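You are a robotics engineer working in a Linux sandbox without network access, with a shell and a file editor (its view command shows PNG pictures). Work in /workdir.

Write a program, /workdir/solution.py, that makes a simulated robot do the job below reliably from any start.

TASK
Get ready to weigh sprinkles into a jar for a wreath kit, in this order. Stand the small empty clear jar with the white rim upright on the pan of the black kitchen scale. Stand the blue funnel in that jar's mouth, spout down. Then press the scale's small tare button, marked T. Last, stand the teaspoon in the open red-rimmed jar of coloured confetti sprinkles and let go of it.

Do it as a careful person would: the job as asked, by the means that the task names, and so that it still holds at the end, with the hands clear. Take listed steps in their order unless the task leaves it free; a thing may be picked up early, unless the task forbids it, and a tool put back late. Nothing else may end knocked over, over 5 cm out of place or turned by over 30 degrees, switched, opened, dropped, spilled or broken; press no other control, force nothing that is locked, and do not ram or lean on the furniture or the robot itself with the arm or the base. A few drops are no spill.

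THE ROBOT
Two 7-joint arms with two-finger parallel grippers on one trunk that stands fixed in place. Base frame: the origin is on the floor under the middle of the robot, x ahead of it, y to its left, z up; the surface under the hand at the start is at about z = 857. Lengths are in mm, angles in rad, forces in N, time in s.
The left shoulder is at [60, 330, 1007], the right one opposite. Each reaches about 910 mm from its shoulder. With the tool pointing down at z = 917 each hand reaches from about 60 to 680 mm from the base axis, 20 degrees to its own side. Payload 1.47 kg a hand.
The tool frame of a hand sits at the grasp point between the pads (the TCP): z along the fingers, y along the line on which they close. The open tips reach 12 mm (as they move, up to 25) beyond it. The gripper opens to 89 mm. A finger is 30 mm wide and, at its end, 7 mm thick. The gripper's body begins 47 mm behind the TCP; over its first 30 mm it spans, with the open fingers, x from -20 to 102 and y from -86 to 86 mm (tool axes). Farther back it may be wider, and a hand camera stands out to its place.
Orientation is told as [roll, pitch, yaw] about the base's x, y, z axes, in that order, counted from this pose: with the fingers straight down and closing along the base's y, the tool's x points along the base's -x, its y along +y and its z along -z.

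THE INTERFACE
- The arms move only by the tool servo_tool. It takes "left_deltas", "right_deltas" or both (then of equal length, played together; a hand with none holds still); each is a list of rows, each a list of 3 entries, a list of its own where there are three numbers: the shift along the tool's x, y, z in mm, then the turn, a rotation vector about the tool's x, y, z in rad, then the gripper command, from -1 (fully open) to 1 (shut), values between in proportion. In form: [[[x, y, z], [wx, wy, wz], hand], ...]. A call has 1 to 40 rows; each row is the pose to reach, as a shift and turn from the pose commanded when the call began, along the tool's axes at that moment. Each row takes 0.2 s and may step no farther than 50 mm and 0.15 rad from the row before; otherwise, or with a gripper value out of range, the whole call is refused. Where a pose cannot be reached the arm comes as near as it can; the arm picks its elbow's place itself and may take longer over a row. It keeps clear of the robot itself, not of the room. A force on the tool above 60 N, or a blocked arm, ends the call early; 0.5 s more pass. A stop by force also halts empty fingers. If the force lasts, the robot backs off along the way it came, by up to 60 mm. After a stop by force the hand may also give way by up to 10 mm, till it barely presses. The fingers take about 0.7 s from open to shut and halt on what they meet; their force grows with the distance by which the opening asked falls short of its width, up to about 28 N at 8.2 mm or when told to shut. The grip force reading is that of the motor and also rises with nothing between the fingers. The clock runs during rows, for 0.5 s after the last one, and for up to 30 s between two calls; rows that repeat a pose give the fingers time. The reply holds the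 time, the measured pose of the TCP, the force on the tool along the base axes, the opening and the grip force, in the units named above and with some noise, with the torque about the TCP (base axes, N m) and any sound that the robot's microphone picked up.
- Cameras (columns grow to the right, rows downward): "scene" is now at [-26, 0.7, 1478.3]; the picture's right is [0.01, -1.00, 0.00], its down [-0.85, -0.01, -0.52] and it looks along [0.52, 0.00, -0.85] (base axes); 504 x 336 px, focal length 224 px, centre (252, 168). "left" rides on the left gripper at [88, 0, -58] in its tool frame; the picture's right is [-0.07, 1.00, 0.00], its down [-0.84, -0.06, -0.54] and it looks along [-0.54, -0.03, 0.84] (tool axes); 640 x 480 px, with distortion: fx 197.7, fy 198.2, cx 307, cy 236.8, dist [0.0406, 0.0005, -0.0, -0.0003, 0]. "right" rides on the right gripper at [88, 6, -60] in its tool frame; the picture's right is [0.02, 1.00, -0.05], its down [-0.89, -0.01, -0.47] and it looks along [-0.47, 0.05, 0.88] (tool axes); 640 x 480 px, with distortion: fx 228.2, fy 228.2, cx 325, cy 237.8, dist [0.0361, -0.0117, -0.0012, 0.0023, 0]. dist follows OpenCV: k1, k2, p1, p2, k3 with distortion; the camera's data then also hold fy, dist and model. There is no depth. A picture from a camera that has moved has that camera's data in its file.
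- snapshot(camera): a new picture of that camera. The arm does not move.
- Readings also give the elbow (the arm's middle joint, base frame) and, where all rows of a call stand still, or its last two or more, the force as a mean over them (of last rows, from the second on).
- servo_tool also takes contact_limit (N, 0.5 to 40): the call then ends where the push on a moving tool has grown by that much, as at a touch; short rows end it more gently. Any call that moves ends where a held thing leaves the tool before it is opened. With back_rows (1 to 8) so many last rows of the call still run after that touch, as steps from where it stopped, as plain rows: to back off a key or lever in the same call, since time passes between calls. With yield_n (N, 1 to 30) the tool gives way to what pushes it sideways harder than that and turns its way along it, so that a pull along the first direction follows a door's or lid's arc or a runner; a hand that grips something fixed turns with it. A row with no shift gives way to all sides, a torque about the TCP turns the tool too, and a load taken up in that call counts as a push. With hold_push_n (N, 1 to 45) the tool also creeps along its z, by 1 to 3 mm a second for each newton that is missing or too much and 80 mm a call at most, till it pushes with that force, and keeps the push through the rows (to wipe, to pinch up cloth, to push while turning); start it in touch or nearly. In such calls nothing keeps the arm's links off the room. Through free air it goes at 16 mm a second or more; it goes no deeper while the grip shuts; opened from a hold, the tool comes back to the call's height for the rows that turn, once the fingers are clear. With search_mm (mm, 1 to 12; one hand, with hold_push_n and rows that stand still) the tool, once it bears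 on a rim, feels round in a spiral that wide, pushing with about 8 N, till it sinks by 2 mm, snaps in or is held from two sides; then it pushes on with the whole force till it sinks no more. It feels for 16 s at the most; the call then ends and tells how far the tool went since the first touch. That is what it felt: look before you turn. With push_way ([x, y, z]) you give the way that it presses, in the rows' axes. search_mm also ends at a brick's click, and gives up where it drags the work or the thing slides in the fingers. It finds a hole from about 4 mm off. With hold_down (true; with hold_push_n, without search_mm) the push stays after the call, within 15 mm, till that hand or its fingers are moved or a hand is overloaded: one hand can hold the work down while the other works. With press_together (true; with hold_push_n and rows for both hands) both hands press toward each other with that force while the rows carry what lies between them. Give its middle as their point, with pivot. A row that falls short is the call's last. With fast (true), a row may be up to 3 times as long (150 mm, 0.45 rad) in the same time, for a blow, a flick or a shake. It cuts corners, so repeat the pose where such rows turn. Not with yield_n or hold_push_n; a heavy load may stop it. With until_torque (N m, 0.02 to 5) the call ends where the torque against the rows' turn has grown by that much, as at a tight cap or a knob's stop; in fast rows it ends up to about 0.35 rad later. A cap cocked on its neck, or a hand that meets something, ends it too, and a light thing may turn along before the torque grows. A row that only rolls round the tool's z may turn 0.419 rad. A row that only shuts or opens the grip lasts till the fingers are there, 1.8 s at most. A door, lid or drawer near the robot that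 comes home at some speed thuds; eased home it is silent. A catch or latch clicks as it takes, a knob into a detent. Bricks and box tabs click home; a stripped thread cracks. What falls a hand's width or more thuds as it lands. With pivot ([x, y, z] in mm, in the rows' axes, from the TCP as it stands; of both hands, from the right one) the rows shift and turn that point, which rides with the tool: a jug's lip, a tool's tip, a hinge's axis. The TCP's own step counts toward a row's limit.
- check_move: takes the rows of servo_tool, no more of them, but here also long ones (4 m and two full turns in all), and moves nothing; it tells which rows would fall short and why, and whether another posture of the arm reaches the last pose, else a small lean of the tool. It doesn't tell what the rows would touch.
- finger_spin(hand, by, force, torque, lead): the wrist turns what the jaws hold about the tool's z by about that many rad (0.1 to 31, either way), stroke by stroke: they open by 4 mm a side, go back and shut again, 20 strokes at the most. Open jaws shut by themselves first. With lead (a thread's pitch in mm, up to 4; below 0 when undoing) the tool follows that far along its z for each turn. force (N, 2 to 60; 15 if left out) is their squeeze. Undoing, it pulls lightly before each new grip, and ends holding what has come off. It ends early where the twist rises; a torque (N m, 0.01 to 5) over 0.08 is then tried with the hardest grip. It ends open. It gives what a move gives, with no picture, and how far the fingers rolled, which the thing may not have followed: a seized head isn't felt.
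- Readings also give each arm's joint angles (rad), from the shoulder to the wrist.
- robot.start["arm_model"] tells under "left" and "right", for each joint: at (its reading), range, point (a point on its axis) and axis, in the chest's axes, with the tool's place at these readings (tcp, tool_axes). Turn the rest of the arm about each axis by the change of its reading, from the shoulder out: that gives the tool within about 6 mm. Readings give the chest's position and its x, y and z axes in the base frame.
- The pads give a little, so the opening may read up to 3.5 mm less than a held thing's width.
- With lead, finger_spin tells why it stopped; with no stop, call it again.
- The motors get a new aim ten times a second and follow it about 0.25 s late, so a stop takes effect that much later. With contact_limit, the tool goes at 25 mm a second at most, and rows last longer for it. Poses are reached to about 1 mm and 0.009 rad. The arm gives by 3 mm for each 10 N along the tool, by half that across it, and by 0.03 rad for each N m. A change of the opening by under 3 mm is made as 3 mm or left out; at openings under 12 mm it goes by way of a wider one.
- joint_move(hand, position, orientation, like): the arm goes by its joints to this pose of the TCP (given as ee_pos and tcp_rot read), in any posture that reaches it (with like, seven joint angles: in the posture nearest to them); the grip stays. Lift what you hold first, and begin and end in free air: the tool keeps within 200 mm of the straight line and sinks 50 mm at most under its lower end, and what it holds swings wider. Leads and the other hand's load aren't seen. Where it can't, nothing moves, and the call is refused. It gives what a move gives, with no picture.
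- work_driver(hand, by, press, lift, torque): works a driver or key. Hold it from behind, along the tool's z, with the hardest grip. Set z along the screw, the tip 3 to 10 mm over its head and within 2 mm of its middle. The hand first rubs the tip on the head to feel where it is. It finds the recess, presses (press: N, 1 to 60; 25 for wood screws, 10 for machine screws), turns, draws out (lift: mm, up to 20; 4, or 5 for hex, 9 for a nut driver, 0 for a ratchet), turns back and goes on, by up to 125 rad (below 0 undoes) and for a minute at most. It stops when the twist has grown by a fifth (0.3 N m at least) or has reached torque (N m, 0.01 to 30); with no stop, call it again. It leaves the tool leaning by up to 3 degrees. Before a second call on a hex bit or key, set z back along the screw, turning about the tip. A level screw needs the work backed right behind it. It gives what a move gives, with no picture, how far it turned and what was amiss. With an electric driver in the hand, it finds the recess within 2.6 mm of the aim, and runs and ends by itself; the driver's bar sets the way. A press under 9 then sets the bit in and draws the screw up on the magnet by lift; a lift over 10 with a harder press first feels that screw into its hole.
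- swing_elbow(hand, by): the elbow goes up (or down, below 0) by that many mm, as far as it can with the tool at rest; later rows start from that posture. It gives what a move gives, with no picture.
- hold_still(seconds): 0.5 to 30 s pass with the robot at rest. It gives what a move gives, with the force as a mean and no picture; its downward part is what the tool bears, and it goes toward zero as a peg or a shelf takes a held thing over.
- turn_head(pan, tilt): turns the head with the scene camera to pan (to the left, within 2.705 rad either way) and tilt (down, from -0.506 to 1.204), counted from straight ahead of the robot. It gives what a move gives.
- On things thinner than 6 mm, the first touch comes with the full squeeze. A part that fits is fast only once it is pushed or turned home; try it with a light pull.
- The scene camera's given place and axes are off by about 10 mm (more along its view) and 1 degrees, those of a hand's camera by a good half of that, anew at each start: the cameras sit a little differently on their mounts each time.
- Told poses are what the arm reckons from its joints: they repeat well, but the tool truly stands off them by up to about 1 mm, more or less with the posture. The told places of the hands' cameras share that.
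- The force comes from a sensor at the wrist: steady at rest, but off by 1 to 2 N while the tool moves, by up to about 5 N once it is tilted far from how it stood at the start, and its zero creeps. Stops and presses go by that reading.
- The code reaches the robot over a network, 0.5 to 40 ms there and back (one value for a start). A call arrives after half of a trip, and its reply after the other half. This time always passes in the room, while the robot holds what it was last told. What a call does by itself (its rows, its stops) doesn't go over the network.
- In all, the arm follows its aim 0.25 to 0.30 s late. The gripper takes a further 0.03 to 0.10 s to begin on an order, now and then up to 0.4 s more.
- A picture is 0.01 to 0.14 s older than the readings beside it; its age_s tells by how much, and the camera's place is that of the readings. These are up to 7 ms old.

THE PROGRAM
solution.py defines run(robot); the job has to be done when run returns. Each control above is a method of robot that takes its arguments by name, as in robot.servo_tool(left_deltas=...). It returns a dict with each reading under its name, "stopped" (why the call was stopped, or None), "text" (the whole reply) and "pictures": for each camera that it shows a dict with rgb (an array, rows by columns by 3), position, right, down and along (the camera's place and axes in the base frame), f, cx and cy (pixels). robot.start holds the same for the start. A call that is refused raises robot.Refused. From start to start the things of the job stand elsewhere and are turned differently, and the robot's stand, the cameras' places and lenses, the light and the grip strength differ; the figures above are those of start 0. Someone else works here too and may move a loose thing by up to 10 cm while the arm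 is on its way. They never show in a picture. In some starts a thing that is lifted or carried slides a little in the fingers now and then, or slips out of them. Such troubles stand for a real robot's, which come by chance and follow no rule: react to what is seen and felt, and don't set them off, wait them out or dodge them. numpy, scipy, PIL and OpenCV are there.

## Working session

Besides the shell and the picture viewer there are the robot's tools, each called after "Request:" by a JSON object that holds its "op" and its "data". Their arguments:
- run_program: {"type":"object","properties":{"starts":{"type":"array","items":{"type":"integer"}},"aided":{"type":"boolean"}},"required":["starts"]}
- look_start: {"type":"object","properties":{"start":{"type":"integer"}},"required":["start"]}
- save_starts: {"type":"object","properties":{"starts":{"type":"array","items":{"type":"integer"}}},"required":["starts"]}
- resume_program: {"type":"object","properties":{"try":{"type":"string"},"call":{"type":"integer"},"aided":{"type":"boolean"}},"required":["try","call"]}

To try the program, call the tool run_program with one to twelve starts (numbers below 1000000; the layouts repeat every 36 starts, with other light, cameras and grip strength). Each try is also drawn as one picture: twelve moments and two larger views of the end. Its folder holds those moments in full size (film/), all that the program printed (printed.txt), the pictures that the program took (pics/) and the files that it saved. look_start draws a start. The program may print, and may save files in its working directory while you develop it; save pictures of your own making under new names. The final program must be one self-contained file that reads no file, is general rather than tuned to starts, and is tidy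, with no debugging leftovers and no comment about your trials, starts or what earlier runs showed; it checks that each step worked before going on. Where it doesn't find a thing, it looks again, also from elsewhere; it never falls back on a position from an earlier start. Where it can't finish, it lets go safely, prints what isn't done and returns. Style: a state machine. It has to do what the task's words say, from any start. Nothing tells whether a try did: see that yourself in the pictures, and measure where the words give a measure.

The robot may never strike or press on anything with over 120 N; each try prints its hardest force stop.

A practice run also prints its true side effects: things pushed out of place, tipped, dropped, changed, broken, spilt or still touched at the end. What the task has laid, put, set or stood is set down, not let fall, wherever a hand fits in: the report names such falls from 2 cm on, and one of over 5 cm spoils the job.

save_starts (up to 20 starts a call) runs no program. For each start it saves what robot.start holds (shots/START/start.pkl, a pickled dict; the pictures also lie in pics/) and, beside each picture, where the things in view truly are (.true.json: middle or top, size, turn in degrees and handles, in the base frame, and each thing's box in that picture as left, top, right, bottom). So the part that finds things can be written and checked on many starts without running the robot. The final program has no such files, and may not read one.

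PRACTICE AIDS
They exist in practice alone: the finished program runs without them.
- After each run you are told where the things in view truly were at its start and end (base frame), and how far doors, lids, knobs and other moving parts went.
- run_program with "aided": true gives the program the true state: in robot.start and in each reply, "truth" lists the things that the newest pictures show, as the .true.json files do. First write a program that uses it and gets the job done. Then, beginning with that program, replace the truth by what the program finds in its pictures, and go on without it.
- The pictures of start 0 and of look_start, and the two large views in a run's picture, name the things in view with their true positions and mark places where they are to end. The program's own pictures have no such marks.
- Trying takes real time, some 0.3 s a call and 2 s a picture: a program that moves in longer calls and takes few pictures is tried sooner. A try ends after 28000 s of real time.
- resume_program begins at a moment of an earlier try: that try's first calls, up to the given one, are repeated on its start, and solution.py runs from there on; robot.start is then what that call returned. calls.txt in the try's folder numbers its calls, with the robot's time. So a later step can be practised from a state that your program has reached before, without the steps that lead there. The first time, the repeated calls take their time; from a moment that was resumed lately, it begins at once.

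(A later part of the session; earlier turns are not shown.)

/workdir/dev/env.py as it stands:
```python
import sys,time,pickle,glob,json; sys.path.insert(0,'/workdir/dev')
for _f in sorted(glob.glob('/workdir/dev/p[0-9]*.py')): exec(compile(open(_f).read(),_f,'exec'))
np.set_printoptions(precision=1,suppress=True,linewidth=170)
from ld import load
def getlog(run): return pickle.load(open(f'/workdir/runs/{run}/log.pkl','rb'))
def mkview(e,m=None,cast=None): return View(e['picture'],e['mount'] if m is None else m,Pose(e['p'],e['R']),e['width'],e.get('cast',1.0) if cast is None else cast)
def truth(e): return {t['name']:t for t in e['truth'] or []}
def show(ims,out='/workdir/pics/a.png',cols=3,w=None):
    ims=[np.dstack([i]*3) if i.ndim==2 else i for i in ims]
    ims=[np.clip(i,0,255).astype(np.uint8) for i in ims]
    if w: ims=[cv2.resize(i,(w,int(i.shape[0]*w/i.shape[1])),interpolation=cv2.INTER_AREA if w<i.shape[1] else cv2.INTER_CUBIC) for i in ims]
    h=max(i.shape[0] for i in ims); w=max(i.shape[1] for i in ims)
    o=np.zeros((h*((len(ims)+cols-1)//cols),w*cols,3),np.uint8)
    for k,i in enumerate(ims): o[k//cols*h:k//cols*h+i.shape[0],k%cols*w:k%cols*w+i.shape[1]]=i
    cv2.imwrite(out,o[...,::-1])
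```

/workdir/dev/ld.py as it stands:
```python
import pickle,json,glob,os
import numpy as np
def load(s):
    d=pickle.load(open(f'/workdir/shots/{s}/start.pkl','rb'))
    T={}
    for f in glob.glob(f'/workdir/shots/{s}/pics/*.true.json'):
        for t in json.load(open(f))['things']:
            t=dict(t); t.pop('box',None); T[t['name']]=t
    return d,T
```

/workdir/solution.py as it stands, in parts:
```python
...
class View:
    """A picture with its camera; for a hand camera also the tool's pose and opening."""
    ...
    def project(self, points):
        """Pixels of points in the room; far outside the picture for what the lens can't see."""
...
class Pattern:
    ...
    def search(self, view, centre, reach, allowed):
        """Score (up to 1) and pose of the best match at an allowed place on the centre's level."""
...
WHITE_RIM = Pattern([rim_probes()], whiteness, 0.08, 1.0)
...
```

View /workdir/pics/a.png

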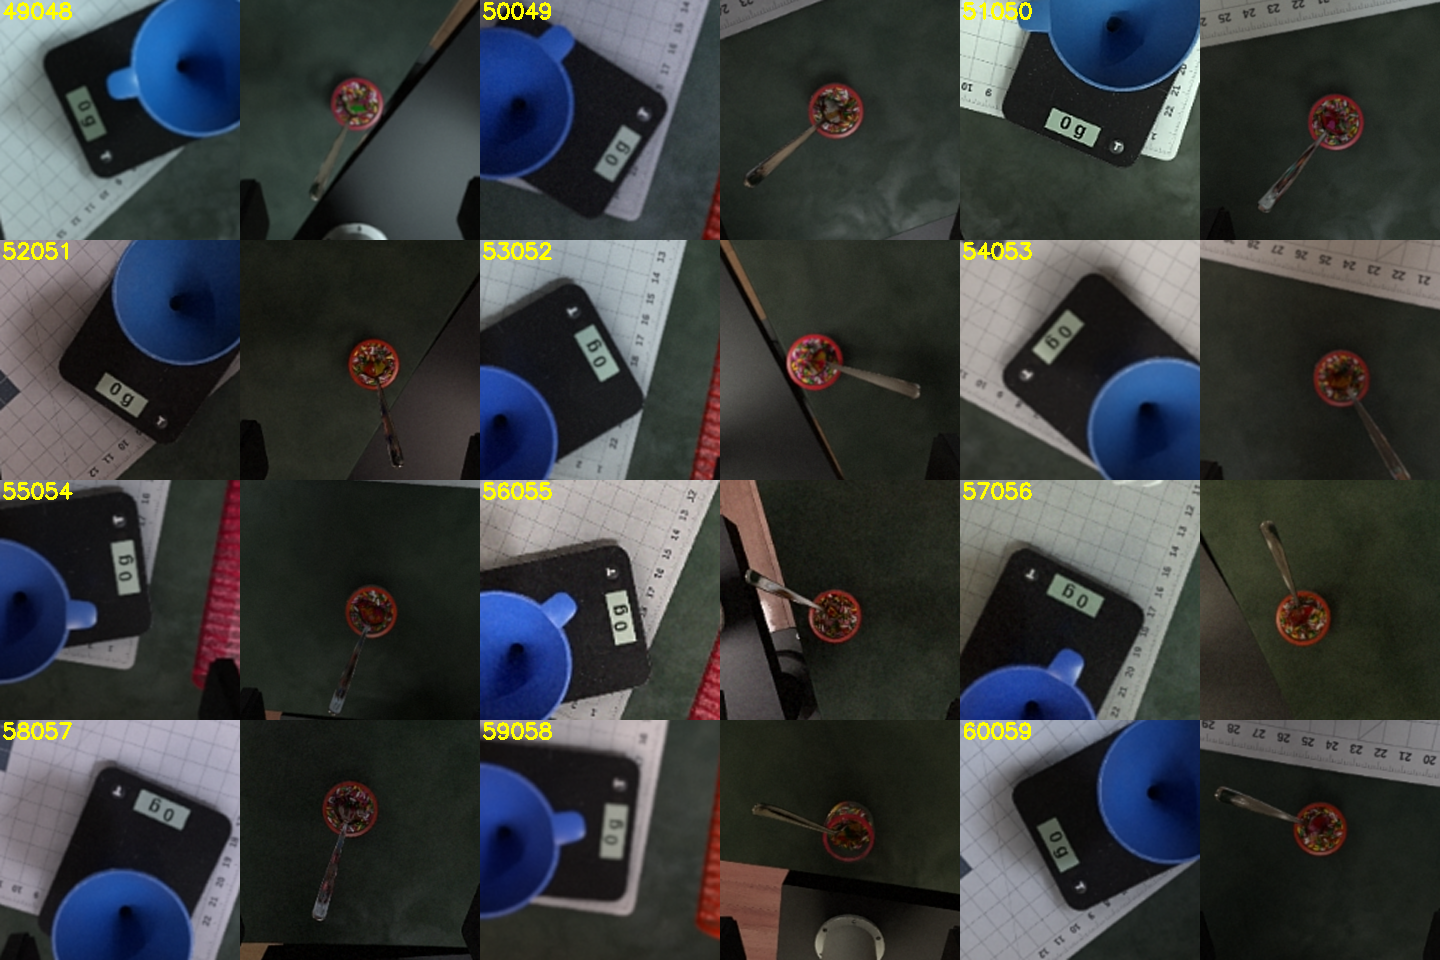

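View /workdir/pics/b.png

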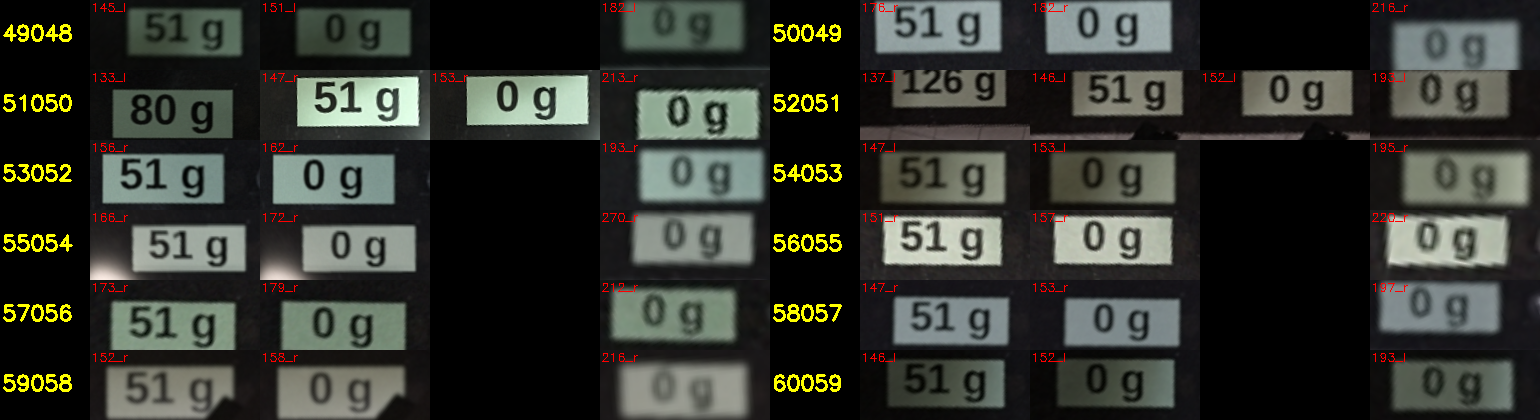

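```bash
cd /workdir && cat > /tmp/j.py <<'EOF'
exec(open('/workdir/dev/env.py').read())
ims=[]
for n in ['053_left','067_left','080_right','086_right']:
    f=f'/workdir/runs/049_start55054/pics/{n}.png'
    j=json.load(open(f[:-3]+'json')); j['rgb']=cv2.imread(f)[...,::-1]; v=View(j)
    s,p=WHITE_RIM.search(v,np.array([617,21,856.]),130.0,lambda q:np.ones(q.shape[:-1],bool))
    print(n,round(s,2),p.p)
    im=v.rgb.copy(); cv2.drawMarker(im,tuple(int(a) for a in v.project([617,21,856.])),(255,0,0),0,14,2); ims.append(im)
show(ims,cols=2)
EOF
python /tmp/j.py; cmp solution.py runs/049_start60059/solution.py && cmp solution.py runs/047_start33032/solution.py && echo same; grep -H . runs/04[789]*/printed.txt
```

```text
053_left 0.82 [609.  20. 856.]
067_left 0.64 [615.  26. 856.]
080_right 0.83 [627. 103. 856.]
086_right 0.69 [625. 109. 856.]
same
runs/048_start37036/printed.txt:PLACE_SPOON: the spoon slipped from the left hand
runs/048_start42041/printed.txt:HAND_OVER: the funnel slipped from the right hand
runs/049_start50049/printed.txt:HAND_OVER: the funnel slipped from the right hand
runs/049_start51050/printed.txt:PLACE_SPOON: the spoon slipped from the right hand
runs/049_start55054/printed.txt:TAKE_JAR: the fingers shut to 0 mm, which is not the jar
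runs/049_start55054/printed.txt:PLACE_SPOON: the spoon slipped from the left hand
runs/049_start55054/printed.txt:PLACE_SPOON: the spoon slipped from the left hand
runs/049_start56055/printed.txt:PLACE_SPOON: the spoon slipped from the left hand
runs/049_start57056/printed.txt:HAND_OVER: the funnel slipped from the right hand
```

View /workdir/pics/a.png

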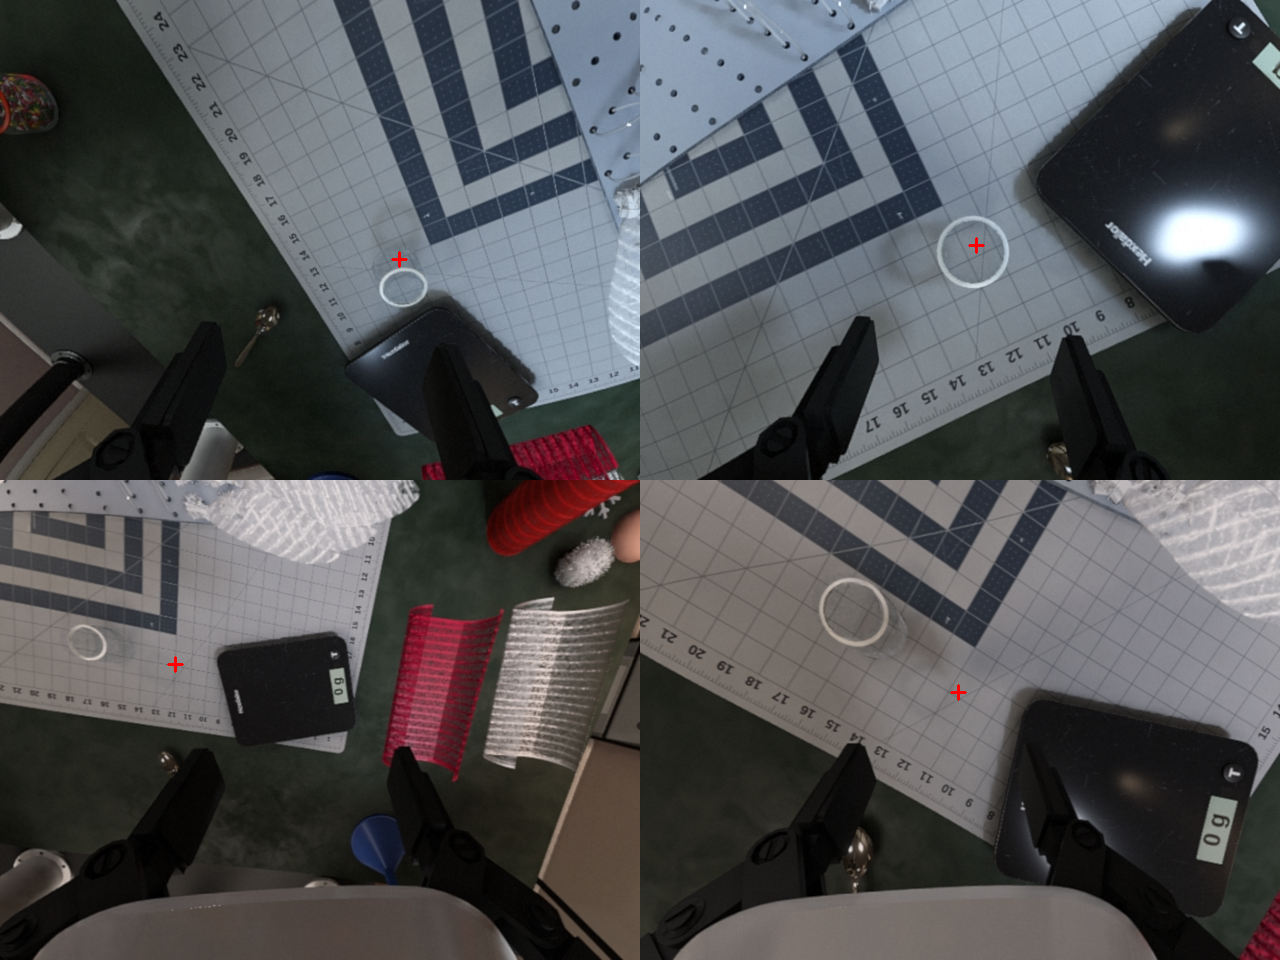

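View /workdir/runs/049_start55054/film.png

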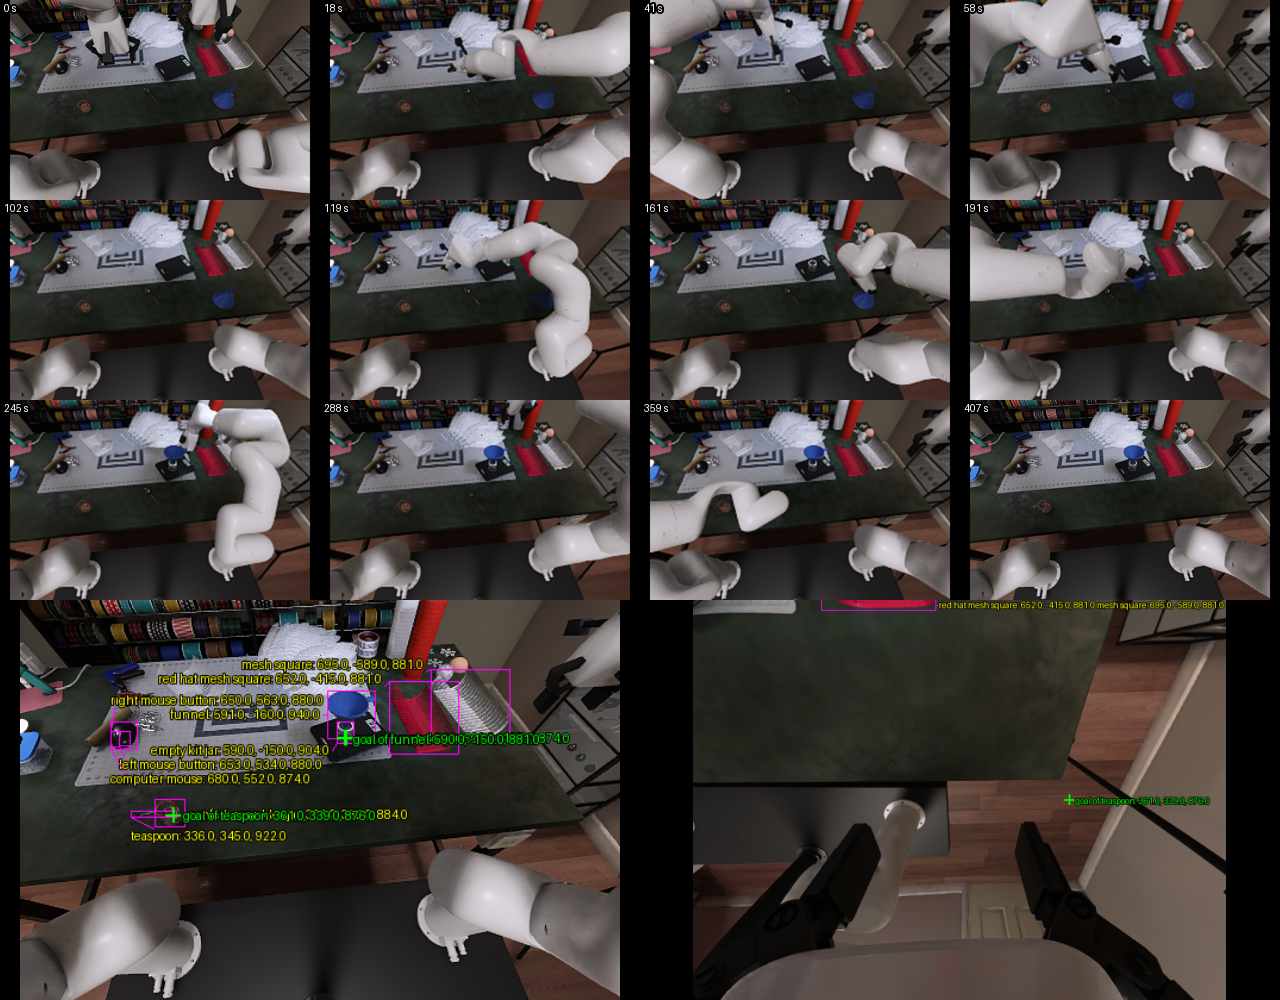

